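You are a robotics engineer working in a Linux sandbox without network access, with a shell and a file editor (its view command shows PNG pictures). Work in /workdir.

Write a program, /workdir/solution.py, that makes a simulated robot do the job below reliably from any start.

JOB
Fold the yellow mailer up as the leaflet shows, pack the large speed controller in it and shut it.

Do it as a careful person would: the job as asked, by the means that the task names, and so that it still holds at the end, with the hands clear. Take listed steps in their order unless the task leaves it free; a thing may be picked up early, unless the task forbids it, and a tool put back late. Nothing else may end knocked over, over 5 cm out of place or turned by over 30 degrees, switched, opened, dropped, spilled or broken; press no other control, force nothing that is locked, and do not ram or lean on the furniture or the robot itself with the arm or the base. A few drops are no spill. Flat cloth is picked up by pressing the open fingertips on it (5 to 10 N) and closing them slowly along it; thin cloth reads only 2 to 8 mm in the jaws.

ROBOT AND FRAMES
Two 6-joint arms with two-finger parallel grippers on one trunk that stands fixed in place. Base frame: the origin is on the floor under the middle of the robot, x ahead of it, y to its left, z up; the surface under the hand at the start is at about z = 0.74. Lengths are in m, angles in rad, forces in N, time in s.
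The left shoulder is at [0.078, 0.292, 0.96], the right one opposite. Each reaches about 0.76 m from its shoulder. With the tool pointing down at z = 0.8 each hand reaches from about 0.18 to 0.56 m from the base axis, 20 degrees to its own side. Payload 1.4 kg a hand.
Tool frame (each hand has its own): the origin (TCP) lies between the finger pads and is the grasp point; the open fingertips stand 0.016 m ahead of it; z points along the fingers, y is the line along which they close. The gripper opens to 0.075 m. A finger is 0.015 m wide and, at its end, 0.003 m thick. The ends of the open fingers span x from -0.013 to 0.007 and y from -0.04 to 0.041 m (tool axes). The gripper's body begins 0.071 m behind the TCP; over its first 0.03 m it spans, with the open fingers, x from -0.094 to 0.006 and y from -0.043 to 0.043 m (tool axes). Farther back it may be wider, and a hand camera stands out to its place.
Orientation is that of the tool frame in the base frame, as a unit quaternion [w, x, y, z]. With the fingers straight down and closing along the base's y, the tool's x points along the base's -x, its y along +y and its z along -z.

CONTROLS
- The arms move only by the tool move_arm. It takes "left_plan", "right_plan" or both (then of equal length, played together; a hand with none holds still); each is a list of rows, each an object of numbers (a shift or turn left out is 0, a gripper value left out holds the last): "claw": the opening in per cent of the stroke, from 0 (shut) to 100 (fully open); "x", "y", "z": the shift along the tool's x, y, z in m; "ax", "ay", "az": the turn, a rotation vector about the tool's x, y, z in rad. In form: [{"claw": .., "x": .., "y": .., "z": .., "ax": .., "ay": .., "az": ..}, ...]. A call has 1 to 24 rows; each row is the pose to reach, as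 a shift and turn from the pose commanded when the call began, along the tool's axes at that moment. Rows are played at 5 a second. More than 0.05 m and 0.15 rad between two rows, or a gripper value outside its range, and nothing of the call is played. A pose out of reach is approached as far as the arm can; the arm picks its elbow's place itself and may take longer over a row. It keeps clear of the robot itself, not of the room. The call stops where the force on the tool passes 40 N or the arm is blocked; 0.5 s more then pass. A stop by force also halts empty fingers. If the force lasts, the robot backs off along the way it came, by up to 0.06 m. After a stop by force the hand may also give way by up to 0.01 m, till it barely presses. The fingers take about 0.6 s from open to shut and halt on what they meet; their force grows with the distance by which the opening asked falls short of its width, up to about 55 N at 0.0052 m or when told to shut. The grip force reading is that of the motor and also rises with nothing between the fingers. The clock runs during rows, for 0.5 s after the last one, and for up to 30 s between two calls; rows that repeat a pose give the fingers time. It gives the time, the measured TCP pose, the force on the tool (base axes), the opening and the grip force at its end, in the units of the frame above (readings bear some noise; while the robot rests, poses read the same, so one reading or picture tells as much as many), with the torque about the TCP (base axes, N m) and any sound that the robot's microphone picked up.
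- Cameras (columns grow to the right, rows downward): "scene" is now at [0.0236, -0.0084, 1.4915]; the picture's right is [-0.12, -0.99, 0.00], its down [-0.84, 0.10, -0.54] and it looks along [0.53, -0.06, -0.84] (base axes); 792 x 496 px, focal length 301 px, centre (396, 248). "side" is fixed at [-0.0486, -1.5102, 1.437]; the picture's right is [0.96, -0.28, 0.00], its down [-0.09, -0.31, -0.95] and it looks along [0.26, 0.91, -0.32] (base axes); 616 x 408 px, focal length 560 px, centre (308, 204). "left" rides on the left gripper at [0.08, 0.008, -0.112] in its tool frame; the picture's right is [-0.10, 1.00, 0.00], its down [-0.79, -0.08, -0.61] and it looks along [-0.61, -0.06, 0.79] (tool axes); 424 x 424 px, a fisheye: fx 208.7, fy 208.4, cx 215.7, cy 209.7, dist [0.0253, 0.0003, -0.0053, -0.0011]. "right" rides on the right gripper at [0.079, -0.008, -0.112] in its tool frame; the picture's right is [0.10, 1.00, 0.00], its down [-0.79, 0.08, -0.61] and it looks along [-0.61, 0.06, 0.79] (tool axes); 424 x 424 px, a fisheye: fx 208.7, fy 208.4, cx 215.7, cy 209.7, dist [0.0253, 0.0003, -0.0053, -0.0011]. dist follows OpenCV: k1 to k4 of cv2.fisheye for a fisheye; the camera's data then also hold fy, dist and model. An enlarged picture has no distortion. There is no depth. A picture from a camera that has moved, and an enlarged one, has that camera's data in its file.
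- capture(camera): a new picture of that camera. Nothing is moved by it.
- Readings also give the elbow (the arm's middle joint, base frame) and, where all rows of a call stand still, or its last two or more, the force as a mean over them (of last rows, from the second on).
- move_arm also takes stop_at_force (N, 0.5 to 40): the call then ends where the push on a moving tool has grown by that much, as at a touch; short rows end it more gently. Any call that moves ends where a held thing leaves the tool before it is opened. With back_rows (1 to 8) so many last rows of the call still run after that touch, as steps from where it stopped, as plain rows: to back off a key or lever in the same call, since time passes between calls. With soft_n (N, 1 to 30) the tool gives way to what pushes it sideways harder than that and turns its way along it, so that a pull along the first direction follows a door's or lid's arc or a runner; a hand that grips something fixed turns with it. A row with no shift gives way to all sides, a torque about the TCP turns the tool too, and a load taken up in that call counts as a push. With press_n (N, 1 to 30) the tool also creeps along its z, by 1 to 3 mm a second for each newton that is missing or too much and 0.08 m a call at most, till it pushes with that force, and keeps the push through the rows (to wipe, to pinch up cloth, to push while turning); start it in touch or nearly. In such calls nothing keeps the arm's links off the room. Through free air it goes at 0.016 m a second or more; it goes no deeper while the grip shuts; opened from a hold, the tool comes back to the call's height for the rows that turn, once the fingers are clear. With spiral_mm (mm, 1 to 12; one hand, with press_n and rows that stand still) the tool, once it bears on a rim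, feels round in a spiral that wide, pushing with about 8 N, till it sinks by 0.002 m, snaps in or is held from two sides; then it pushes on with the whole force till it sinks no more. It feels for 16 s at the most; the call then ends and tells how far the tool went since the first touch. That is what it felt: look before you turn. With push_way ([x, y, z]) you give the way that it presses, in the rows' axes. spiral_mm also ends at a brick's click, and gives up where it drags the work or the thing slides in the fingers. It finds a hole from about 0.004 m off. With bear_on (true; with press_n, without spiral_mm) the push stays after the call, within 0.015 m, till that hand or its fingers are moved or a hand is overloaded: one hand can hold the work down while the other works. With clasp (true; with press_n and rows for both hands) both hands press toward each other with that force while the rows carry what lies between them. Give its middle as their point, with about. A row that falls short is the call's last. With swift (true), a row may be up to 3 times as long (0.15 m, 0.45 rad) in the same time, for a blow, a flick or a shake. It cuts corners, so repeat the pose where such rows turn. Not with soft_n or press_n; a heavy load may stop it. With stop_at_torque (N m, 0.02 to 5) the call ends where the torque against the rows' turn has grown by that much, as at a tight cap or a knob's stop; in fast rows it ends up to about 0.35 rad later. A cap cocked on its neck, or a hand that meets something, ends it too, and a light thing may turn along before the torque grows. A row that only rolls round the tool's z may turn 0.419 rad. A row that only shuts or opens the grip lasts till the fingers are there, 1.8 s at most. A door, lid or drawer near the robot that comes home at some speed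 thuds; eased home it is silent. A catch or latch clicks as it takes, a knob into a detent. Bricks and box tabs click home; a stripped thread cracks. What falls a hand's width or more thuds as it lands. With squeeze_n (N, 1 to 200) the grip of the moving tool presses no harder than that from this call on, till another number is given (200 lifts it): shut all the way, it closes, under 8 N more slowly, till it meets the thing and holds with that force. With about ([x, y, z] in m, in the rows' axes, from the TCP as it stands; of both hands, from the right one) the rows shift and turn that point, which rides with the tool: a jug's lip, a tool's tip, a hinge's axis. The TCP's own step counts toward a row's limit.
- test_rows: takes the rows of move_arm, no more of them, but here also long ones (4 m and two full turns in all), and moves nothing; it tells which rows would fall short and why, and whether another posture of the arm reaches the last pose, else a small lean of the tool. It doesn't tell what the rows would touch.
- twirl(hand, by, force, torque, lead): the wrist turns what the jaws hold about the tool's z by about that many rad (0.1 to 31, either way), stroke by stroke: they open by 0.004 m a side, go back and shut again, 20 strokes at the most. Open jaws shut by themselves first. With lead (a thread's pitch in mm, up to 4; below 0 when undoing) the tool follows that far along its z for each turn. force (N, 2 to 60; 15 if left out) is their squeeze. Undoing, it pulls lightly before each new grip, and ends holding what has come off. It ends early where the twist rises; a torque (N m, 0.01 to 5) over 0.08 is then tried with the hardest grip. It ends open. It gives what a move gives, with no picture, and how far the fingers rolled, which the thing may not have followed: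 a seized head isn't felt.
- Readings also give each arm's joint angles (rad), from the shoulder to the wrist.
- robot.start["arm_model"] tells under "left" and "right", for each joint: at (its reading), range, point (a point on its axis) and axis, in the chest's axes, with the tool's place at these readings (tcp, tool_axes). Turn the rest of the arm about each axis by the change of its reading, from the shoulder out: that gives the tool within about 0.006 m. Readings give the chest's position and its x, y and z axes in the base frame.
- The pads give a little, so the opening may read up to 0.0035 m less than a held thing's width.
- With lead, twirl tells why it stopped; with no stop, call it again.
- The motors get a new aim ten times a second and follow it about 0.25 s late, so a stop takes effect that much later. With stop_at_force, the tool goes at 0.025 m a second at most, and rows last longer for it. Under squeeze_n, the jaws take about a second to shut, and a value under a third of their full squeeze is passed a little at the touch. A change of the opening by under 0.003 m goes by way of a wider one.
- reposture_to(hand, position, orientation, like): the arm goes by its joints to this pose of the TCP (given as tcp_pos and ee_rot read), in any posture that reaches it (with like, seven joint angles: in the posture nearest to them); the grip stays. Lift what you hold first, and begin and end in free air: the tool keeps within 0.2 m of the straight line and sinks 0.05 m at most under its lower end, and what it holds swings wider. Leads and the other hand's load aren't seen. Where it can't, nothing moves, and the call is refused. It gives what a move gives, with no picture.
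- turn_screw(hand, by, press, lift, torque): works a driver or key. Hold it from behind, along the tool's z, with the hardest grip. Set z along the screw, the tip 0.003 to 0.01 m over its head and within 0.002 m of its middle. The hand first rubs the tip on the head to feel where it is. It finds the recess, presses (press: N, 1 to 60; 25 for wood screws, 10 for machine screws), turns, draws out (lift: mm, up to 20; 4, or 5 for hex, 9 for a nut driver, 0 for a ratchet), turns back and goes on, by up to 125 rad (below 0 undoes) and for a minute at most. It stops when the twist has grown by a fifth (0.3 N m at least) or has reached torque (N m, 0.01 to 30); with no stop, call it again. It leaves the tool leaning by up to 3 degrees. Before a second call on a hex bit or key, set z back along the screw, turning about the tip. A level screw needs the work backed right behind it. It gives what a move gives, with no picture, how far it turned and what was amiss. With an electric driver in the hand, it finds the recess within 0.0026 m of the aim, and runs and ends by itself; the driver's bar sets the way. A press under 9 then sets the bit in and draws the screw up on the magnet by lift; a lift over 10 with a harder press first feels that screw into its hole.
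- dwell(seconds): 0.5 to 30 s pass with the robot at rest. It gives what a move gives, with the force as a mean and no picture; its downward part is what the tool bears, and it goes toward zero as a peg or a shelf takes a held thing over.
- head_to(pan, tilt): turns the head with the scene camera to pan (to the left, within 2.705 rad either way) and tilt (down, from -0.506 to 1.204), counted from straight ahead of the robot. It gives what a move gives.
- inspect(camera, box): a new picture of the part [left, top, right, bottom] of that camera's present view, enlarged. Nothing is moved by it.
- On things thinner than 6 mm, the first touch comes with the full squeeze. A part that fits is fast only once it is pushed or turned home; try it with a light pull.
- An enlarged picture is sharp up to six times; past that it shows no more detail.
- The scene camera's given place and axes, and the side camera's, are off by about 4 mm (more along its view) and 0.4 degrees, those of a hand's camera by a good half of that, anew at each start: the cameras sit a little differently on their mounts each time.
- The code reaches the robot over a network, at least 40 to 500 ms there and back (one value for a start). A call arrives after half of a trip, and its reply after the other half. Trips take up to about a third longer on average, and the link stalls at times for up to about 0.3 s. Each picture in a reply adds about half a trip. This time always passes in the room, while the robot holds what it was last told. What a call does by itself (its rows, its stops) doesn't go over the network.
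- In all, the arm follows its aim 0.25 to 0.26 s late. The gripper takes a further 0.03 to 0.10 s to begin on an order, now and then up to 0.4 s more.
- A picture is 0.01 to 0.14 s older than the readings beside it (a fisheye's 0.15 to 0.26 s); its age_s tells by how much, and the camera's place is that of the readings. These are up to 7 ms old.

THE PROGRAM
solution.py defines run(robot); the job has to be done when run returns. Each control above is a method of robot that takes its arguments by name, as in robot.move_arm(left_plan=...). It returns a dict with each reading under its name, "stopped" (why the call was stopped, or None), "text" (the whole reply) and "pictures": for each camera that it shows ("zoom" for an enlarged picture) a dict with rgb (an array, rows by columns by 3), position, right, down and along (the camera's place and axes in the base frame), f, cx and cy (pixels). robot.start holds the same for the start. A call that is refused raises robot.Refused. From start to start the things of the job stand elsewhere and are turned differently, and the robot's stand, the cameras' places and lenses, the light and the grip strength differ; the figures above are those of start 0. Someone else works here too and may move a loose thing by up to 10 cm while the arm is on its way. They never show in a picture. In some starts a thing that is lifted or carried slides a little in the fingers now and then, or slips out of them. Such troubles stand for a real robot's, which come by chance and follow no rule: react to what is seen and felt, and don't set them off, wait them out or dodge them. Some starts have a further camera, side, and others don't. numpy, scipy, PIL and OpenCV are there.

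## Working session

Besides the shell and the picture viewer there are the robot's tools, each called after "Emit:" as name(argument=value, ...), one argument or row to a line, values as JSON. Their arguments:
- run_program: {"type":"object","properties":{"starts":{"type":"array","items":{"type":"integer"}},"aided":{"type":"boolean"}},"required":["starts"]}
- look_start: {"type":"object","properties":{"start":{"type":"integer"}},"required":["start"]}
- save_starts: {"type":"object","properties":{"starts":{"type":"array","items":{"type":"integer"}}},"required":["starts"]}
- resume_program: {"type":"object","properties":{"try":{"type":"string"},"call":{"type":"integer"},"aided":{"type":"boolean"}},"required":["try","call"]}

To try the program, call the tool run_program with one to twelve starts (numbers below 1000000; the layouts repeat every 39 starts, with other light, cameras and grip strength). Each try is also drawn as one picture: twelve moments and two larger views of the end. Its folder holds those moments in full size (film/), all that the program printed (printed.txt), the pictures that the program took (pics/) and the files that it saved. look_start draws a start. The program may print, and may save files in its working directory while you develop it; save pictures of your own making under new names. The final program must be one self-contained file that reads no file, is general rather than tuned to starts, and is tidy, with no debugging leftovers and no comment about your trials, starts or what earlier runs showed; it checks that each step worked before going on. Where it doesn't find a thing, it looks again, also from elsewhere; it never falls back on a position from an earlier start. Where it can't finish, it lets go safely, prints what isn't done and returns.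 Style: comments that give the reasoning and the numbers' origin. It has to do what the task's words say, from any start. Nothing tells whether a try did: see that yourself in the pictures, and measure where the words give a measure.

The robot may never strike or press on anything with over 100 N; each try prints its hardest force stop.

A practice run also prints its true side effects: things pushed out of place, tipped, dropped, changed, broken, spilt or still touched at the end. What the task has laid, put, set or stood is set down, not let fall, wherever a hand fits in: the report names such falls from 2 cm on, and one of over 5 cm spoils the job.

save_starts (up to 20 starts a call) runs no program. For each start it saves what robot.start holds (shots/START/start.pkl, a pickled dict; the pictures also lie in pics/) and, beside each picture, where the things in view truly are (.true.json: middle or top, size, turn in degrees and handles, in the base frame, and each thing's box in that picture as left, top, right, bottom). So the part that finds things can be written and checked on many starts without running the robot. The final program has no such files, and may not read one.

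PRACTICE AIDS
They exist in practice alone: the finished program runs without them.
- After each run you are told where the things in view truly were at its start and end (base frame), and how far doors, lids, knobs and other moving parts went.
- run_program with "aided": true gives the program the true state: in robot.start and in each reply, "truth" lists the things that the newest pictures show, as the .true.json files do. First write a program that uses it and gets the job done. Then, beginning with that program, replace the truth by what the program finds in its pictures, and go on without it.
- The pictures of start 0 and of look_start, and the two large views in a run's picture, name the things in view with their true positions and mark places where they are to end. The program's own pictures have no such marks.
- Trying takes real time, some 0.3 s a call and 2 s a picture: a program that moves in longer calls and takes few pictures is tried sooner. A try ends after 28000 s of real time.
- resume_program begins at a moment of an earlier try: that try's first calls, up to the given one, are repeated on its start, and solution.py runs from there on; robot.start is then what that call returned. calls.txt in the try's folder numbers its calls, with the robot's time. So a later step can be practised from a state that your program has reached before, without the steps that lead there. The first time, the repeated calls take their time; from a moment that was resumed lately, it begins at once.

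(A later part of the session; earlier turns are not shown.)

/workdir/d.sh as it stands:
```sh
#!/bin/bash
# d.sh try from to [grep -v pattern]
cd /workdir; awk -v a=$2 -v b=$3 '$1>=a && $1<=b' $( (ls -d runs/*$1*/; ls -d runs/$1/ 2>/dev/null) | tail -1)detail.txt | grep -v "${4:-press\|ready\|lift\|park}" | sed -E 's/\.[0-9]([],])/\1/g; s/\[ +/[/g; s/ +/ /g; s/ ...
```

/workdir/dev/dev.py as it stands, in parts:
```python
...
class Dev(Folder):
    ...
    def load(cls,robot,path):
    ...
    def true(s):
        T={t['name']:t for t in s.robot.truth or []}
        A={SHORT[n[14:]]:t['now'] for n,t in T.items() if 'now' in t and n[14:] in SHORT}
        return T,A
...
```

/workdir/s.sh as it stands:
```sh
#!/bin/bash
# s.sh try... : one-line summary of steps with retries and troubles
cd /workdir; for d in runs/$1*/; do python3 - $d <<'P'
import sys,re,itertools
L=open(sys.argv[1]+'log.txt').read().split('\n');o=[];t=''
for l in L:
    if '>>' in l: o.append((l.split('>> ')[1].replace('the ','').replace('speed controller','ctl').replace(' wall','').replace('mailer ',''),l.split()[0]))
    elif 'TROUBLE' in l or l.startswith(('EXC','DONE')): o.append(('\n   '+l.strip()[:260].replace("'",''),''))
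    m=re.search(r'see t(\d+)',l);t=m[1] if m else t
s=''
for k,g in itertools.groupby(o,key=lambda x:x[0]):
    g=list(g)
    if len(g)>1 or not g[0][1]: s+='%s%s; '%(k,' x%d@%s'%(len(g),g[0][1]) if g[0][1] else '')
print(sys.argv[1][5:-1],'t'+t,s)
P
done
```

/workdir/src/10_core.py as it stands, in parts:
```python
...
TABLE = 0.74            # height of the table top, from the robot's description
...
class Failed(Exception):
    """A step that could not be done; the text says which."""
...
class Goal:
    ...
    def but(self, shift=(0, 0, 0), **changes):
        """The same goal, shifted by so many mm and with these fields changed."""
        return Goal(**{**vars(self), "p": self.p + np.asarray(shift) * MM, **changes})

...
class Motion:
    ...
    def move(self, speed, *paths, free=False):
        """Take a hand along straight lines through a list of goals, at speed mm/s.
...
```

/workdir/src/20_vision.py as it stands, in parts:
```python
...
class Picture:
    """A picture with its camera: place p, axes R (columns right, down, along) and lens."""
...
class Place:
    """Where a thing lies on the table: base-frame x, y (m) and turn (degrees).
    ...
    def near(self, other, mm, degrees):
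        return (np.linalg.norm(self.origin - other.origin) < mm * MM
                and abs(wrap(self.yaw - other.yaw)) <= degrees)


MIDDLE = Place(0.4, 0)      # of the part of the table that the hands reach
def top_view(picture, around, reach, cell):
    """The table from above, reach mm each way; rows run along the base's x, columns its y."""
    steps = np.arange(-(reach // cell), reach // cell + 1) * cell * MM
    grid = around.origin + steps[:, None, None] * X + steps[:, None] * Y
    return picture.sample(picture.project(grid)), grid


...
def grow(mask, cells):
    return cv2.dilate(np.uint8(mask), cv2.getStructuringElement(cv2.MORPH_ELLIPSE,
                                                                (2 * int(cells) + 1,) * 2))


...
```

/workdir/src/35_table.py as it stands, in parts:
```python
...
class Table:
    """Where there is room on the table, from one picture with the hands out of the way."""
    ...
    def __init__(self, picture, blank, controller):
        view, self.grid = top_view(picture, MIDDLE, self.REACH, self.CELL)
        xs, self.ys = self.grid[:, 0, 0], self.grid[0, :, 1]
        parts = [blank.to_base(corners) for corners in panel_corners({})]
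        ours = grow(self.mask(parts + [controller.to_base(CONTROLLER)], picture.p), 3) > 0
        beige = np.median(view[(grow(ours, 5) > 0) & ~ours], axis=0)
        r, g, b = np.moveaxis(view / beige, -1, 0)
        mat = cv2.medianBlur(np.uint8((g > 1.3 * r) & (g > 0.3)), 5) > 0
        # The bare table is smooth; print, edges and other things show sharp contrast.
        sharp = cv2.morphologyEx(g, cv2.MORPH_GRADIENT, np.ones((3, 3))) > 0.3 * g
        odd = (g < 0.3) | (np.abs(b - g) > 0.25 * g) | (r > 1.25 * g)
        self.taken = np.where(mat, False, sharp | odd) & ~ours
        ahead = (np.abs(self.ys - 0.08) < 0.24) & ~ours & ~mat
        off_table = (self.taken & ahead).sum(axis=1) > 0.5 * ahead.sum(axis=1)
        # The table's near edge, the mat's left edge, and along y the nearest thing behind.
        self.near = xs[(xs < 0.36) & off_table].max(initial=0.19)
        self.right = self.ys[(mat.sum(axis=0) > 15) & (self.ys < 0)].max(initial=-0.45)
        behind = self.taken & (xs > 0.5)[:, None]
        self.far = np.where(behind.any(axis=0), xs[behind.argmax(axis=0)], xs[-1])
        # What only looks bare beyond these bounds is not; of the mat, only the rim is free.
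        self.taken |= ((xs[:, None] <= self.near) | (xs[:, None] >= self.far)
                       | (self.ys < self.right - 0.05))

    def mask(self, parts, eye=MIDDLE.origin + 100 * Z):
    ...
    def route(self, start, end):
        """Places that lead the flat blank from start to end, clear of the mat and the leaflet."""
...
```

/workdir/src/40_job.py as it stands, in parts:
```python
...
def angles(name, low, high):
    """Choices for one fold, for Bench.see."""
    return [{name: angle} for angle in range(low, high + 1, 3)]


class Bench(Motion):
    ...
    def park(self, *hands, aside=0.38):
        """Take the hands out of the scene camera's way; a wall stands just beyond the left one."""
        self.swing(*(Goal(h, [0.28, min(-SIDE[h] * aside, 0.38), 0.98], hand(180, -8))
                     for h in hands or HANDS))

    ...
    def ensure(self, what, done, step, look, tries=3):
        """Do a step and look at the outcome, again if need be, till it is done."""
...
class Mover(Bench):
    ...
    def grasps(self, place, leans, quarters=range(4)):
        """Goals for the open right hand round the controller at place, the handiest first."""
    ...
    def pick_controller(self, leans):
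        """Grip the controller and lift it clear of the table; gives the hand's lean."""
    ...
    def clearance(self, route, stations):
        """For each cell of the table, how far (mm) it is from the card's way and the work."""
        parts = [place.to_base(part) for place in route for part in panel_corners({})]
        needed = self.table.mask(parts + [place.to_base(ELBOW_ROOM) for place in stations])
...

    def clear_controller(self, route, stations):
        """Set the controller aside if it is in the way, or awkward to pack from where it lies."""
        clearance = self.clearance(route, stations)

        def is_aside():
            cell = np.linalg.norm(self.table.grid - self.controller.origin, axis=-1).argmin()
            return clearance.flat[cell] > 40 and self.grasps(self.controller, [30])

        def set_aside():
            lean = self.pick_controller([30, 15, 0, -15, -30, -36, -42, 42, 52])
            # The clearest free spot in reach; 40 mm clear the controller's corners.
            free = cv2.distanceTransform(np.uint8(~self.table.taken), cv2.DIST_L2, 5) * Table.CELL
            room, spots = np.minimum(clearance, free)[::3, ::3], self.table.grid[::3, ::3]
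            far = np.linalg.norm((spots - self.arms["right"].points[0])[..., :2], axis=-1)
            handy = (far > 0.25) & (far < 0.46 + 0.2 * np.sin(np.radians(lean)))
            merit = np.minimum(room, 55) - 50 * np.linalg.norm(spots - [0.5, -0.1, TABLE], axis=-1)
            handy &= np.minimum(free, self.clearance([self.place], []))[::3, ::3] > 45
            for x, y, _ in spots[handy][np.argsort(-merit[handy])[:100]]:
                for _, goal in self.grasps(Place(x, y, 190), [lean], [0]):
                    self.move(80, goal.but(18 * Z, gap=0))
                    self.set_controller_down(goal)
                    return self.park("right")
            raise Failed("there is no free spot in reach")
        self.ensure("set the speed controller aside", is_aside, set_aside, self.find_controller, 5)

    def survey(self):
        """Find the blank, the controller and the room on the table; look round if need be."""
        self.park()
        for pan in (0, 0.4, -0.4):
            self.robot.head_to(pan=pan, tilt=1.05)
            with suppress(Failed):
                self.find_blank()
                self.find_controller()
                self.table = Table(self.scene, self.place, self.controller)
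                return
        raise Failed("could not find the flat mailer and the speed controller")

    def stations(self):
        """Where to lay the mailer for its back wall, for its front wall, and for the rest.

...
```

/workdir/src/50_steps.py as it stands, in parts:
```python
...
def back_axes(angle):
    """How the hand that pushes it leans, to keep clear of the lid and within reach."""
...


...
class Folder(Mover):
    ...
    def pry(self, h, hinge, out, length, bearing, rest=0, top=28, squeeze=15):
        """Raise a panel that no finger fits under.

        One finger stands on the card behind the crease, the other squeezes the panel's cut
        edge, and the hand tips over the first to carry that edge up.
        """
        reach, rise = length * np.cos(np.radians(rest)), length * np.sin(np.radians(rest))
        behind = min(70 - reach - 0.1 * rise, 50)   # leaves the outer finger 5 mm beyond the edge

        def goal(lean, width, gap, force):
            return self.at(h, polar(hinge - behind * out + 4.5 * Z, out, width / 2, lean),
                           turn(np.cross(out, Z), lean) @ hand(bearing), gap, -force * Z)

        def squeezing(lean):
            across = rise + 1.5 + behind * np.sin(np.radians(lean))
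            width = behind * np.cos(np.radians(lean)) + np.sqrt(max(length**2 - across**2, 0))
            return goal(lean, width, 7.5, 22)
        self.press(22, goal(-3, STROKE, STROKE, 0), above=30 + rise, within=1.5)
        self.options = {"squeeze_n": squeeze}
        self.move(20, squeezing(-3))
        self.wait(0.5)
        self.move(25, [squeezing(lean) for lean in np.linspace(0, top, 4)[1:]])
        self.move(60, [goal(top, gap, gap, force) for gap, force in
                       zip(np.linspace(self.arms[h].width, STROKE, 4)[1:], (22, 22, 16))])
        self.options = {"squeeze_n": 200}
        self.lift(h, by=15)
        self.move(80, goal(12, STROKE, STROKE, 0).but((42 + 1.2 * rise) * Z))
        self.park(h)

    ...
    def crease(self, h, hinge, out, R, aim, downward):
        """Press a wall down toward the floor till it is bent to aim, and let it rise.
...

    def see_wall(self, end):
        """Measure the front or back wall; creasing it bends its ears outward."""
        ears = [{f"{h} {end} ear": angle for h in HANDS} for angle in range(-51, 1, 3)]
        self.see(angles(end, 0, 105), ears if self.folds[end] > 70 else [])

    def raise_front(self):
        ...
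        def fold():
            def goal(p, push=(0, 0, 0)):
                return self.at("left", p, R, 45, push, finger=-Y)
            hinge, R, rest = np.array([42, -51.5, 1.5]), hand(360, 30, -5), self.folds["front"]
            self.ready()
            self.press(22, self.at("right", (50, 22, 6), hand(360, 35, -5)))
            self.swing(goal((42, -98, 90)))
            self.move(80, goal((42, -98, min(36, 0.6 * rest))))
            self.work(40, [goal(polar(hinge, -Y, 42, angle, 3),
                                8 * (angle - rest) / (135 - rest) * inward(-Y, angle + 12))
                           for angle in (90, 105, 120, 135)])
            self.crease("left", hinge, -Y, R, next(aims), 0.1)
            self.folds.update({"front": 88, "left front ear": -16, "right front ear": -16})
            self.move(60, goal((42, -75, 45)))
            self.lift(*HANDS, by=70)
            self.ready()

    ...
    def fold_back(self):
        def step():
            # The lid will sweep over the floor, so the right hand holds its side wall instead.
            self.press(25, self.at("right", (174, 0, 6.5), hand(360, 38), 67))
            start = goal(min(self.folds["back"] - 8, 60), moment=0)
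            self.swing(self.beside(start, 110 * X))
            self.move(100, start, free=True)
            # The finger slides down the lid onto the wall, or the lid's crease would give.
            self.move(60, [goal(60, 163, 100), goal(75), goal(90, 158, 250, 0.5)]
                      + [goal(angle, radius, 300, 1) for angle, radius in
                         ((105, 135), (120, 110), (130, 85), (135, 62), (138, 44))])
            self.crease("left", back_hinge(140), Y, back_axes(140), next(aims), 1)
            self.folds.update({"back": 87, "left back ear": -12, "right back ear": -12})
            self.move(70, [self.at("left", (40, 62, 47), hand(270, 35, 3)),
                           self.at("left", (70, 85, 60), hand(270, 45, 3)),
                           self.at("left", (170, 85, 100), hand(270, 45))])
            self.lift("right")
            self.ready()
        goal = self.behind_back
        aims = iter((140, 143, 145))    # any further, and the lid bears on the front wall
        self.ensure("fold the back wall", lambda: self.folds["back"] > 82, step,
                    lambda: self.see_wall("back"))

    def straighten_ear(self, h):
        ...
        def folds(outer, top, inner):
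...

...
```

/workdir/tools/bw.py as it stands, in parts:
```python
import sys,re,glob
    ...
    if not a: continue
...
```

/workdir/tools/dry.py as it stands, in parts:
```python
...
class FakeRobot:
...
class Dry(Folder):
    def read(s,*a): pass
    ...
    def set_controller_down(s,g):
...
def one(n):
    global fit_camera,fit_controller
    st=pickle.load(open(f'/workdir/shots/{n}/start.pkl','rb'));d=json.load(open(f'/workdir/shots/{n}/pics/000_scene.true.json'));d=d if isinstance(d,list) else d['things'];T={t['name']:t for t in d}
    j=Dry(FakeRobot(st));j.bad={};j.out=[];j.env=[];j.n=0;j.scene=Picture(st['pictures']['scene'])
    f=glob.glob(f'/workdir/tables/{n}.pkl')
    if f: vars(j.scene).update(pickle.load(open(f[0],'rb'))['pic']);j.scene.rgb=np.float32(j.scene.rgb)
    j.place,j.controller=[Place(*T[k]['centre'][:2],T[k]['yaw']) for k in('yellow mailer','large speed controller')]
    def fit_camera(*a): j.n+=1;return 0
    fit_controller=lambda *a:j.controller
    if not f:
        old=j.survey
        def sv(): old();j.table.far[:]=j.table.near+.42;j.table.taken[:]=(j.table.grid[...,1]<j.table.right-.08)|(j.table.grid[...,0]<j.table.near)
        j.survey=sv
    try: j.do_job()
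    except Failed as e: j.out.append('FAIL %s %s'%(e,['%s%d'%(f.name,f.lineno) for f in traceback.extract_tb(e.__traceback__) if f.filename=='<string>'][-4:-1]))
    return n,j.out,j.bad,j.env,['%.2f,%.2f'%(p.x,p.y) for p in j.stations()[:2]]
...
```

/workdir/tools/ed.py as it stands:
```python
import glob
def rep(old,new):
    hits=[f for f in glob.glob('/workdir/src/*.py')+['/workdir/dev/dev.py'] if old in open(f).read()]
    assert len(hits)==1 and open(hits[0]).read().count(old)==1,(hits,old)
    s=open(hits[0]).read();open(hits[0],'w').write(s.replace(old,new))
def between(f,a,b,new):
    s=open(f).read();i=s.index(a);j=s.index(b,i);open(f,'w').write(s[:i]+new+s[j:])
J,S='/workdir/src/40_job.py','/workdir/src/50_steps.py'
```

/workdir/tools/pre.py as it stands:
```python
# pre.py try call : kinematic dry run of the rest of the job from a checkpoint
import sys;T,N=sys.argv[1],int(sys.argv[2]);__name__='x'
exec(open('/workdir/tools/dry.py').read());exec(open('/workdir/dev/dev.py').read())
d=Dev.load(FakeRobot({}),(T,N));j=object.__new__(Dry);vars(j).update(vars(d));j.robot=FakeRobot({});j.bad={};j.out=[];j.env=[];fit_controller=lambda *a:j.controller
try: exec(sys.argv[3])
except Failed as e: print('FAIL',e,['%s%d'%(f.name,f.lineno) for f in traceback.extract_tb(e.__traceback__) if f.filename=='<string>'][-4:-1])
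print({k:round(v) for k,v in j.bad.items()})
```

```bash
cd /workdir; ./s.sh 100 | uniq | cut -c1-250 | awk 'NR<50'; grep -c leant runs/100_*/log.txt | grep -v ":0"
```

```text
100_start61 t970 
   TROUBLE [step, pry, move, follow, follow] Failed(stopped in row 16 (right hand): the force on the tool passed i; pry up front x5@155; 
   TROUBLE [pry, pry, move, follow, follow] Failed(stopped in row 16 (left hand): the force on the tool passed it; slide on x2@216; lock right x4@305; 
   EXC [(experiment, 2170), (do_job, 1995), (fold_side, 2102), (fold_side, 1765), (ensure, 2134), (ensure, 1145)] Failed(could not lock the right wall: it did not stay so); 
100_start62 t1301 slide into reach x3@53; loosen back x2@121; pry up front x4@195; 
   TROUBLE [pry, pry, move, follow, follow] Failed(stopped in row 12 (left hand): the force on the tool passed it; pry up front x3@245; 
   DONE; 
100_start63 t1077 set ctl aside x2@24; pry up front x3@161; lock right x4@302; 
   EXC [(experiment, 2170), (do_job, 1995), (fold_side, 2102), (fold_side, 1765), (ensure, 2134), (ensure, 1145)] Failed(could not lock the right wall: it did not stay so); 
100_start64 t1186 pry up front x4@157; 
   TROUBLE [step] Failed(the fingers missed the speed controller); 
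   DONE; 
100_start65 t1300 pry up front x4@153; lock left x2@349; 
   DONE; 
100_start67 t1177 
   TROUBLE [set_aside] Failed(the speed controller is no longer where it was); pry up front x4@146; 
   DONE; 
100_start68 t1261 slide into reach x3@52; pry up front x4@175; fold back x2@242; turn in left ears x2@306; 
   DONE; 
100_start69 t set ctl aside x5@24; 
   TROUBLE [stroke, clear_controller, clear_controller, ensure] Failed(could not set the speed controller aside: it did not stay so); set ctl aside x5@108; 
   TROUBLE [stroke, clear_controller, clear_controller, ensure] Failed(could not set the speed controller aside: it did not stay so); set ctl aside x5@190; 
   TROUBLE [set_aside] Failed(the speed controller is no longer where it was); 
   TROUBLE [stroke, clear_controller, clear_controller, ensure] Failed(could not set the speed controller aside: the speed controller; set ctl aside x5@268; 
   TROUBLE [stroke, clear_controller, clear_controller, ensure] Failed(could not set the speed controller aside: it did not stay so); set ctl aside x5@351; 
   TROUBLE [stroke, clear_controller, clear_controller, ensure] Failed(could not set the speed controller aside: it did not stay so); set ctl aside x5@432; 
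   TROUBLE [stroke, clear_controller, clear_controller, ensure] Failed(could not set the speed controller aside: it did not stay so); set ctl aside x5@515; 
   TROUBLE [stroke, clear_controller, clear_controller, ensure] Failed(could not set the speed controller aside: it did not stay so); set ctl aside x5@598; 
   TROUBLE [stroke, clear_controller, clear_controller, ensure] Failed(could not set the speed controller aside: it did not stay so); set ctl aside x5@683; 
   TROUBLE [stroke, clear_controller, clear_controller, ensure] Failed(could not set the speed controller aside: it did not stay so); set ctl aside x5@763; 
   TROUBLE [stroke, clear_controller, clear_controller, ensure] Failed(could not set the speed controller aside: it did not stay so); set ctl aside x5@846; 
   TROUBLE [stroke, clear_controller, clear_controller, ensure] Failed(could not set the speed controller aside: it did not stay so); set ctl aside x5@923; 
   TROUBLE [stroke, clear_controller, clear_controller, ensure] Failed(could not set the speed controller aside: it did not stay so); 
   EXC [(experiment, 2170), (do_job, 1981), (lay_out, 2096), (lay_out, 1366), (ensure, 2134), (ensure, 1145)] Failed(could not slide the mailer into reach: could not set the speed controller aside: it did not stay so); 
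100_start91 t1312 pry up front x4@152; lock right x3@307; 
   DONE; 
100_start95 t1089 set ctl aside x2@24; slide into reach x2@67; pry up front x4@181; 
   TROUBLE [pry, pry, move, follow, follow] Failed(stopped in row 16 (left hand): the force on the tool passed it; slide on x2@236; slide on x2@268; lock right x4@328; 
   EXC [(experiment, 2170), (do_job, 1995), (fold_side, 2102), (fold_side, 1765), (ensure, 2134), (ensure, 1145)] Failed(could not lock the right wall: it did not stay so); 
100_start97 t1262 pry up front x4@147; 
   DONE; 
100_start99 t1226 slide into reach x2@52; pry up front x5@171; fold back x2@260; 
   DONE; 
```

```bash
cd /workdir && for t in 61 95; do awk '/>> pry up the front/{f=1} />> fold the back/{f=0} f&&!/>>/' runs/100_start$t/log.txt | cut -c1-170; done; grep -h "ctl \|table" runs/100_start69/log.txt | head -8 | cut -c1-100; awk '/>> fold the back/{f=1} f&&/see t/' runs/100_start63/log.txt | cut -c1-170 | head -6
```

```text
168 see t370 0.374 0.066 -89.8 F=13 ERR[-0.3  0.3] 0.2 t0 
179 see t397 0.379 0.065 -90.5  ERR[0.4 0.1] 0.5 t0 
190 see t424 0.382 0.064 -91.0 F=22 ERR[0.2 0.4] 0.0 t0 
201 see t451 0.385 0.063 -91.5 F=27 ERR[-0.1 -0. ] 0.5 t0 
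  !! 208 ['stopped in row 16 (left hand): the force on the tool passed its limit at 40 N (the reading']
  TROUBLE ['pry', 'pry', 'move', 'follow', 'follow'] Failed('stopped in row 16 (left hand): the force on the tool passed it
216 see t484 0.415 0.061 -98.2 F=105 B=17 lI=13 rI=9 ERR[ 0.4 -3.2] -0.2 t21 lI:13/8
224 see t505 0.360 0.065 -92.1 F=102 B=25 ERR[ 0.5 -0.3] -0.1 t0 lI:12/7
231 see t520 0.353 0.065 -90.4 B=28 lI=9 rI=5 ERR[-0.1 -0.1] 0.6 t0 
194 see t428 0.350 0.064 -90.2 F=17 ERR[ 0.5 -0.2] -0.2 t0 
205 see t455 0.351 0.064 -90.3 F=23 ERR[ 0.  -0.1] -0.3 t0 
219 see t488 0.355 0.063 -90.9 F=28 ERR[0.1 0.3] 0.1 t0 
  !! 228 ['stopped in row 16 (left hand): the force on the tool passed its limit at 40 N (the reading']
  TROUBLE ['pry', 'pry', 'move', 'follow', 'follow'] Failed('stopped in row 16 (left hand): the force on the tool passed it
236 see t526 0.382 0.058 -94.7 F=104 B=18 lI=11 rI=14 ERR[-0.  -2.7] 0.3 t21 rI:14/8
245 see t548 0.325 0.065 -91.2 B=32 lI=6 rI=7 ERR[0.2 0.5] -0.2 t0 
252 see t564 0.314 0.065 -90.7  ERR[ 0.8 -0.2] 0.3 t0 
6 ctl 0.340 -0.231 120 ([0.337, -0.236, 0.758], 120.0, 0)
table 0.19 -0.28 ['0.290 0.065', '0.350 0.065', '0.395 0.065']
40 ctl 0.495 -0.131 99 ([0.493, -0.136, 0.758], 101.0, 0)
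57 ctl 0.494 -0.132 99 ([0.492, -0.137, 0.758], 99.0, 0)
72 ctl 0.492 -0.133 102 ([0.491, -0.137, 0.758], 100.0, 0)
87 ctl 0.494 -0.133 99 ([0.492, -0.137, 0.758], 99.0, 0)
101 ctl 0.495 -0.132 99 ([0.493, -0.136, 0.758], 100.0, 0)
108 ctl 0.494 -0.132 99 ([0.493, -0.136, 0.758], 100.0, 0)
243 see t555 0.292 0.065 -89.7 B=83 ERR[ 0.6 -0.3] 0.3 t0 
252 see t580 0.390 0.064 -88.8 B=77 ERR[ 0.4 -0.3] 0.2 t0 
274 see t645 0.390 0.064 -88.9 F=80 rfe=86 rbe=86 ERR[0.6 0.3] 0.1 t0 
301 see t728 0.390 0.063 -89.0 B=73 lfe=84 lbe=87 ERR[ 1.1 -0.7] -0.0 t0 
340 see t829 0.394 0.059 -87.8 F=85 B=82 rO=50 rT=49 rI=68 ERR[0.4 0.2] 0.2 t0 rI:68/64
341 see t829 0.394 0.059 -87.8  ERR[0.3 0.1] 0.2 t0 rI:68/64
```

```bash
cd /workdir && ./d.sh 100_start61 190 216 | cut -c1-150; echo; ./d.sh 100_start95 222 232 | cut -c1-150; echo; ./d.sh 100_start63 230 240 | cut -c1-170; python3 tools/bw.py 100 | cut -c1-100
```

```text
194 pry450 lag[2 -3 0] L[-53,-69,2]f[0,-3,22]w64 g12 m[4,-1,1] 
196 pry452 lag[1 -9 -2] L[-53,-67,17]f[1,-6,19]w46 g12 m[5,3,1] F=56
197 pry453 lag[1 -13 2] L[-53,-78,24]f[1,1,14]w74 m[5,4,2] F=25
199 pry457 lag[0 -1 0] L[-55,-70,77]f[3,5,0]w75 m[5,4,1] -1 t0 
206 pry450 lag[2 -2 1] L[-53,-66,3]f[1,-3,22]w61 g7 m[4,-2,1] F=31
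210 back_off127 lag[-1 1 1] L[-55,-47,7]f[0,-1,1]w8 g1 R[266,-50,200]f[-1,0,-2] m[5,4,1] -2 t0 B=35 F=110 lid=-0.4
211 back_off127 lag[1 6 -4] L[-54,0,82]f[0,0,-2]w53 m[10,31,21] -5 t22 F=61

226 pry450 lag[0 -4 1] L[-55,-68,3]f[-1,-4,24]w60 g7 m[-5,-2,1] F=29
230 back_off127 lag[-2 0 1] L[-55,-47,7]f[1,1,1]w3 g12 R[263,-49,202]f[-2,0,-3] m[-4,2,2] -1 t1 F=116
231 back_off127 lag[3 5 -3] L[-51,0,84]f[1,1,-2]w48 m[-1,29,20] -3 t21 F=62

230 crease487 lag[-5 14 -6] L[-29,35,25]f[0,5,3] R[174,-5,5]f[0,0,23]w67 m[-2,-1,1] B=136 lbe=-1.0
231 crease487 lag[-4 16 -4] R[174,-5,5]f[0,1,23]w67 g1 m[-2,-2,1] B=138 lbe=-3.7 rbe=-3.9
232 crease487 lag[-5 16 -4] L[-29,33,22]f[1,8,9] R[174,-5,5]f[-1,1,23]w67 g1 m[-2,-2,1] B=140 lbe=-7 rbe=-7
233 crease487 lag[-4 22 -7] L[-29,39,18]f[0,8,11] R[174,-5,5]f[2,0,24]w67 g1 m[-2,-2,1] lbe=-9 rbe=-9
234 crease492 lag[-6 26 -10] L[-30,43,15]f[1,8,7] R[174,-5,5]f[1,1,23]w67 m[-2,-2,1] 
236 crease494 lag[-1 6 0] L[-26,50,43]f[-1,-2,1] R[174,-5,5]f[0,1,23]w67 g1 m[-2,-3,2] B=101 lbe=-1.1 rbe=-1.1
237 step573 lag[-2 0 -2] L[-172,84,97]f[0,0,-3] R[174,-5,5]f[-1,1,22]w67 g1 m[-2,-3,2] 
start61 cre:144 147 149 106 pre:88 pok:84 str:88 pok:83 squ:89 ste:87 lat:86
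start62 ste:34 cre:144 146 105 pre:81 str:90 86 pok:85 80 str:85 pok:84 80 squ:88 86 lat:85
start63 ste:35 cre:136 138 140 101 sli:77 str:85 80 pok:79 74 squ:93 82 str:84 82 pok:72 squ:88 82 l
start64 ste:34 cre:144 145 103 pre:84 str:86 pok:83 81 str:88 86 pok:82 78 squ:89 87 lat:86 squ:87
start65 pre:35 cre:144 146 107 sli:83 str:84 pok:81 80 str:86 pok:84 81 squ:88 87 lat:86 ste:87
start67 cre:143 145 112 sli:83 str:86 pok:84 80 str:88 86 pok:85 79 squ:88 86 lat:85 squ:86
start68 cre:129 99 ste:69 cre:144 148 150 110 pre:88 pok:83 str:86 pok:85 84 squ:88 lat:87
start91 pre:34 cre:144 145 120 sli:82 str:85 pok:84 80 str:88 86 pok:80 squ:89 86 lat:85 squ:87
start95 pre:35 cre:144 146 104 ste:87 sli:82 str:86 pok:81 str:88 pok:85 80 squ:89 87 lat:86 squ:89 
start97 cre:144 145 116 sli:83 str:85 81 pok:78 80 str:88 86 pok:85 80 squ:89 86
start99 cre:138 138 88 lif:79 cre:145 148 149 104 sli:88 pok:87 83 str:85 76 pok:83 squ:89 ste:88
```

```bash
cd /workdir && python3 tools/pre.py 100_start69 40 '
b,f,r=j.stations();route=j.table.route(j.place,b);cl=j.clearance(route,[b,f,r]);T=j.table
cell=np.linalg.norm(T.grid-j.controller.origin,axis=-1).argmin();print(cl.flat[cell],len(j.grasps(j.controller,[30])))
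p=object.__new__(Picture);vars(p).update(pickle.load(open(glob.glob("runs/100_start69/table_*.pkl")[0],"rb"))["pic"]);p.rgb=np.float32(p.rgb)
v=np.clip(top_view(p,MIDDLE,T.REACH,T.CELL)[0]*1.3,0,255).astype("u1");w=v.copy();w[T.taken]=(255,0,0);w[cl==0]=(0,0,255);w.reshape(-1,3)[cell]=(255,255,255)
cv2.imwrite("/tmp/v.png",cv2.resize(np.hstack([v[::-1,::-1],w[::-1,::-1]])[...,::-1],None,fx=2,fy=2,interpolation=0))
'; sed -n '/    def lay_out/,$p' src/40_job.py
```

```text
0.0 3
{}
    def lay_out(self, station, later):
        """Bring the flat blank to its station, and calibrate both arms on it."""
        def stroke():
            route = self.table.route(self.place, station)
            self.clear_controller(route, [station, *later])
            self.slide_blank(route)
            self.park()

        def look():
            self.find_blank()
            self.find_controller()
        for h in HANDS:
            self.calibrate(h, 4)
        for _ in range(3):
            self.ensure("slide the mailer into reach", lambda: self.place.near(station, 10, 4),
                        stroke, look, 12)
            self.clear_controller([station], [station, *later])
            for h in HANDS:
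                self.calibrate(h, 9)
            before = self.place
            self.see()
            if self.place.near(before, 3, 1) and all(len(arm.sightings) >= 5
                                                     for arm in self.arms.values()):
                return
            look()
        raise Failed("could not calibrate the hands on the flat mailer")

    def shift(self, station):
        """Slide the partly folded mailer by its side walls, which still lie flat."""
        def stroke():
            # This far out, the hands miss the raised lid's wings; they lean the way they go.
            R = hand(360, 36, 14 if station.x > self.place.x else -2)
            self.slide([[self.at(h, (167, -10, 6), R, place=place)
                         for place in (self.place, station)] for h in HANDS], station)
            self.ready()
        self.ensure("slide the mailer on", lambda: self.place.near(station, 10, 3.5),
                    stroke, self.see, 4)
```

View /tmp/v.png

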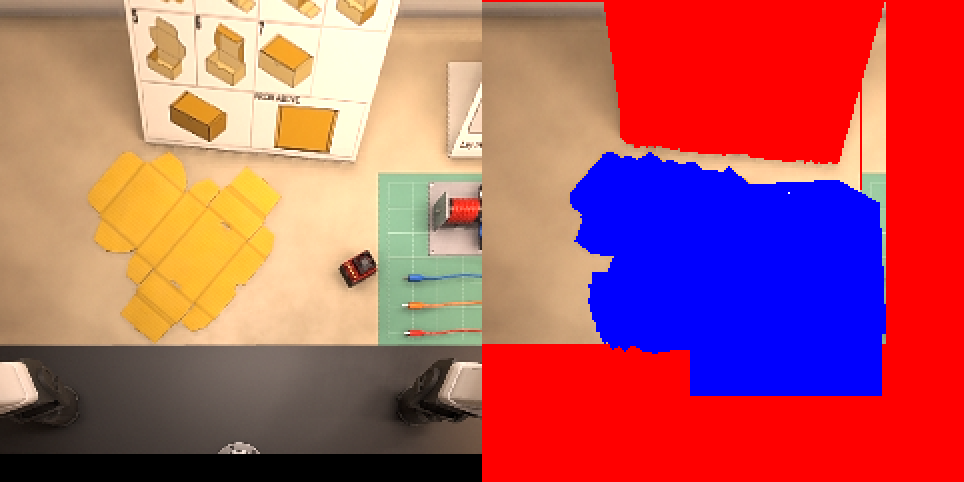

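```bash
cd /workdir && PYTHONPATH=tools python3 - <<'E'
from ed import *
rep('''        self.taken = np.where(mat, False, sharp | odd) & ~ours
''','''        self.taken = (sharp | odd) & ~ours & (grow(np.uint8(mat), 1) == 0)
''')
rep('''        behind = self.taken & (xs > 0.5)[:, None]
''','''        by_mat = xs[:, None] < xs[mat.sum(axis=1) > 5].max(initial=1) + 0.01
        behind = self.taken & (xs > 0.5)[:, None] & ~(by_mat & (self.ys < self.right + 0.01))
''')
rep('''                       | (self.ys < self.right - 0.05))
''','''                       | by_mat & (self.ys < self.right - 0.05))
''')
between(J,'        def is_aside():','    def survey(self):','''        free = cv2.distanceTransform(np.uint8(~self.table.taken), cv2.DIST_L2, 5) * Table.CELL

        def best_spot(lean):
            """The hand's goal on the clearest free spot in reach; 40 mm clear all corners."""
            room, spots = np.minimum(clearance, free)[::3, ::3], self.table.grid[::3, ::3]
            far = np.linalg.norm((spots - self.arms["right"].points[0])[..., :2], axis=-1)
            handy = (far > 0.25) & (far < 0.46 + 0.2 * np.sin(np.radians(lean)))
            merit = np.minimum(room, 55) - 50 * np.linalg.norm(spots - [0.5, -0.1, TABLE], axis=-1)
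            handy &= np.minimum(free, self.clearance([self.place], []))[::3, ::3] > 45
            for x, y, _ in spots[handy][np.argsort(-merit[handy])[:100]]:
                for _, goal in self.grasps(Place(x, y, 190), [lean], [0]):
                    return goal
            raise Failed("there is no free spot in reach")

        def is_aside():
            cell = np.linalg.norm(self.table.grid - self.controller.origin, axis=-1).argmin()
            return self.grasps(self.controller, [30]) and (
                clearance.flat[cell] > 40
                or self.controller.near(Place(*best_spot(30).p[:2]), 25, 180))

        def set_aside():
            goal = best_spot(self.pick_controller([30, 15, 0, -15, -30, -36, -42, 42, 52]))
            self.move(80, goal.but(18 * Z, gap=0))
            self.set_controller_down(goal)
            self.park("right")
        self.ensure("set the speed controller aside", is_aside, set_aside, self.find_controller, 6)

''')
rep('''        clearance = self.clearance(route, stations)

        free =''','''        clearance = self.clearance(route, stations)
        free =''')
rep('''        self.move(25, [squeezing(lean) for lean in np.linspace(0, top, 4)[1:]])
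''','''        with suppress(Failed):      # a steep panel snaps upright, and the jolt may stop the hand
            self.move(25, [squeezing(lean) for lean in np.linspace(0, top, 4)[1:]])
''')
rep('''    def see_wall(self, end):
        """Measure the front or back wall; creasing it bends its ears outward."""
''','''    def see_wall(self, end, steepest=96):
        """Measure the front or back wall; creasing it bends its ears outward."""
''')
rep("angles(end, 0, 105)","angles(end, 0, steepest)")
rep('''
        def look():
            self.see_wall("front")
        aims = iter((144, 147, 150))
        # From 45 degrees on, a fingertip pushes the wall up instead of jamming on its edge.
        self.ensure("pry up the front wall", lambda: self.folds["front"] > 45, pry, look, 11)
        self.ensure("fold the front wall", lambda: self.folds["front"] > 82, fold, look)
''','''        aims = [144, 147, 150]
        # From 45 degrees on, a fingertip pushes the wall up instead of jamming on its edge.
        self.ensure("pry up the front wall", lambda: self.folds["front"] > 45, pry,
                    lambda: self.see_wall("front", 75), 11)
        self.ensure("fold the front wall", lambda: len(aims) < 3 and self.folds["front"] > 82,
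                    fold, lambda: self.see_wall("front"))
''')
rep('self.crease("left", hinge, -Y, R, next(aims), 0.1)','self.crease("left", hinge, -Y, R, aims.pop(0), 0.1)')
rep('back_axes(140), next(aims), 1)','back_axes(140), aims.pop(0), 1)')
rep('''        aims = iter((140, 143, 145))    # any further, and the lid bears on the front wall
        self.ensure("fold the back wall", lambda: self.folds["back"] > 82, step,
                    lambda: self.see_wall("back"))
''','''        aims = [140, 142, 144, 145]     # any further, and the lid bears on the front wall
        # Under the lid's weight the wall will sag by another 5 degrees.
        self.ensure("fold the back wall", lambda: self.folds["back"] > (84.5 if aims else 81),
                    step, lambda: self.see_wall("back"), len(aims))
''')
E
grep -n "def grow" -A4 src/*.py | cut -c1-140; python3 - <<'E'
import glob,shutil,os
for f in sorted(glob.glob('runs/09[78]*/table_*.pkl')+glob.glob('runs/1*/table_*.pkl')): shutil.copy(f,'tables/%d.pkl'%(int(f.split('start')[1].split('/')[0])%39))
print([n for n in range(39) if not os.path.exists('tables/%d.pkl'%n)])
E
cat > tools/spots.py <<'E'
import sys;A=sys.argv[1:];__name__='x'
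exec(open('/workdir/tools/dry.py').read())
ims=[]
for n in [int(a) for a in A] or range(39):
    try: P=pickle.load(open(f'/workdir/tables/{n}.pkl','rb'))
    except OSError: continue
    st=pickle.load(open(f'/workdir/shots/{n}/start.pkl','rb'))
    j=Dry(FakeRobot(st));j.bad={};j.out=[];j.env=[];j.scene=Picture(st['pictures']['scene']);vars(j.scene).update(P['pic']);j.scene.rgb=np.float32(j.scene.rgb)
    d=json.load(open(f'/workdir/shots/{n}/pics/000_scene.true.json'));d=d if isinstance(d,list) else d['things'];T={t['name']:t for t in d}
    j.place,j.controller=[Place(*T[k]['centre'][:2],T[k]['yaw']) for k in('yellow mailer','large speed controller')]
    fit_controller=lambda *a:j.controller
    j.survey();b,f,r=j.stations();route=j.table.route(j.place,b);c0=j.controller
    j.clear_controller(route,[b,f,r]);T=j.table;cl=j.clearance(route,[b,f,r])
    v=top_view(j.scene,MIDDLE,T.REACH,T.CELL)[0];w=np.clip(v*170/np.percentile(v,80),0,255).astype("u1");w[T.taken]=w[T.taken]*.55+(110,0,0);w[cl==0]=w[cl==0]*.6+(0,0,100)
    px=lambda c:np.unravel_index(np.linalg.norm(T.grid-c.origin,axis=-1).argmin(),cl.shape)[::-1]
    cv2.line(w,px(c0),px(j.controller),(0,0,0),1);cv2.circle(w,px(j.controller),9,(0,0,0),2)
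    w=w[40:190,:170][::-1,::-1].copy();cv2.putText(w,'%d:%d'%(n,cl[px(j.controller)[::-1]]),(2,145),0,.45,(255,255,255),1);ims.append(w)
while len(ims)%8: ims.append(ims[0]*0)
cv2.imwrite('/tmp/v.png',np.vstack([np.hstack(ims[i:i+8]) for i in range(0,len(ims),8)])[...,::-1])
E
timeout 500 python3 tools/spots.py
```

```text
src/20_vision.py:96:def grow(mask, cells):
src/20_vision.py-97-    return cv2.dilate(np.uint8(mask), cv2.getStructuringElement(cv2.MORPH_ELLIPSE,
src/20_vision.py-98-                                                                (2 * int(cells) + 1,) * 2))
src/20_vision.py-99-
src/20_vision.py-100-
[32, 33, 35, 37, 38]
```

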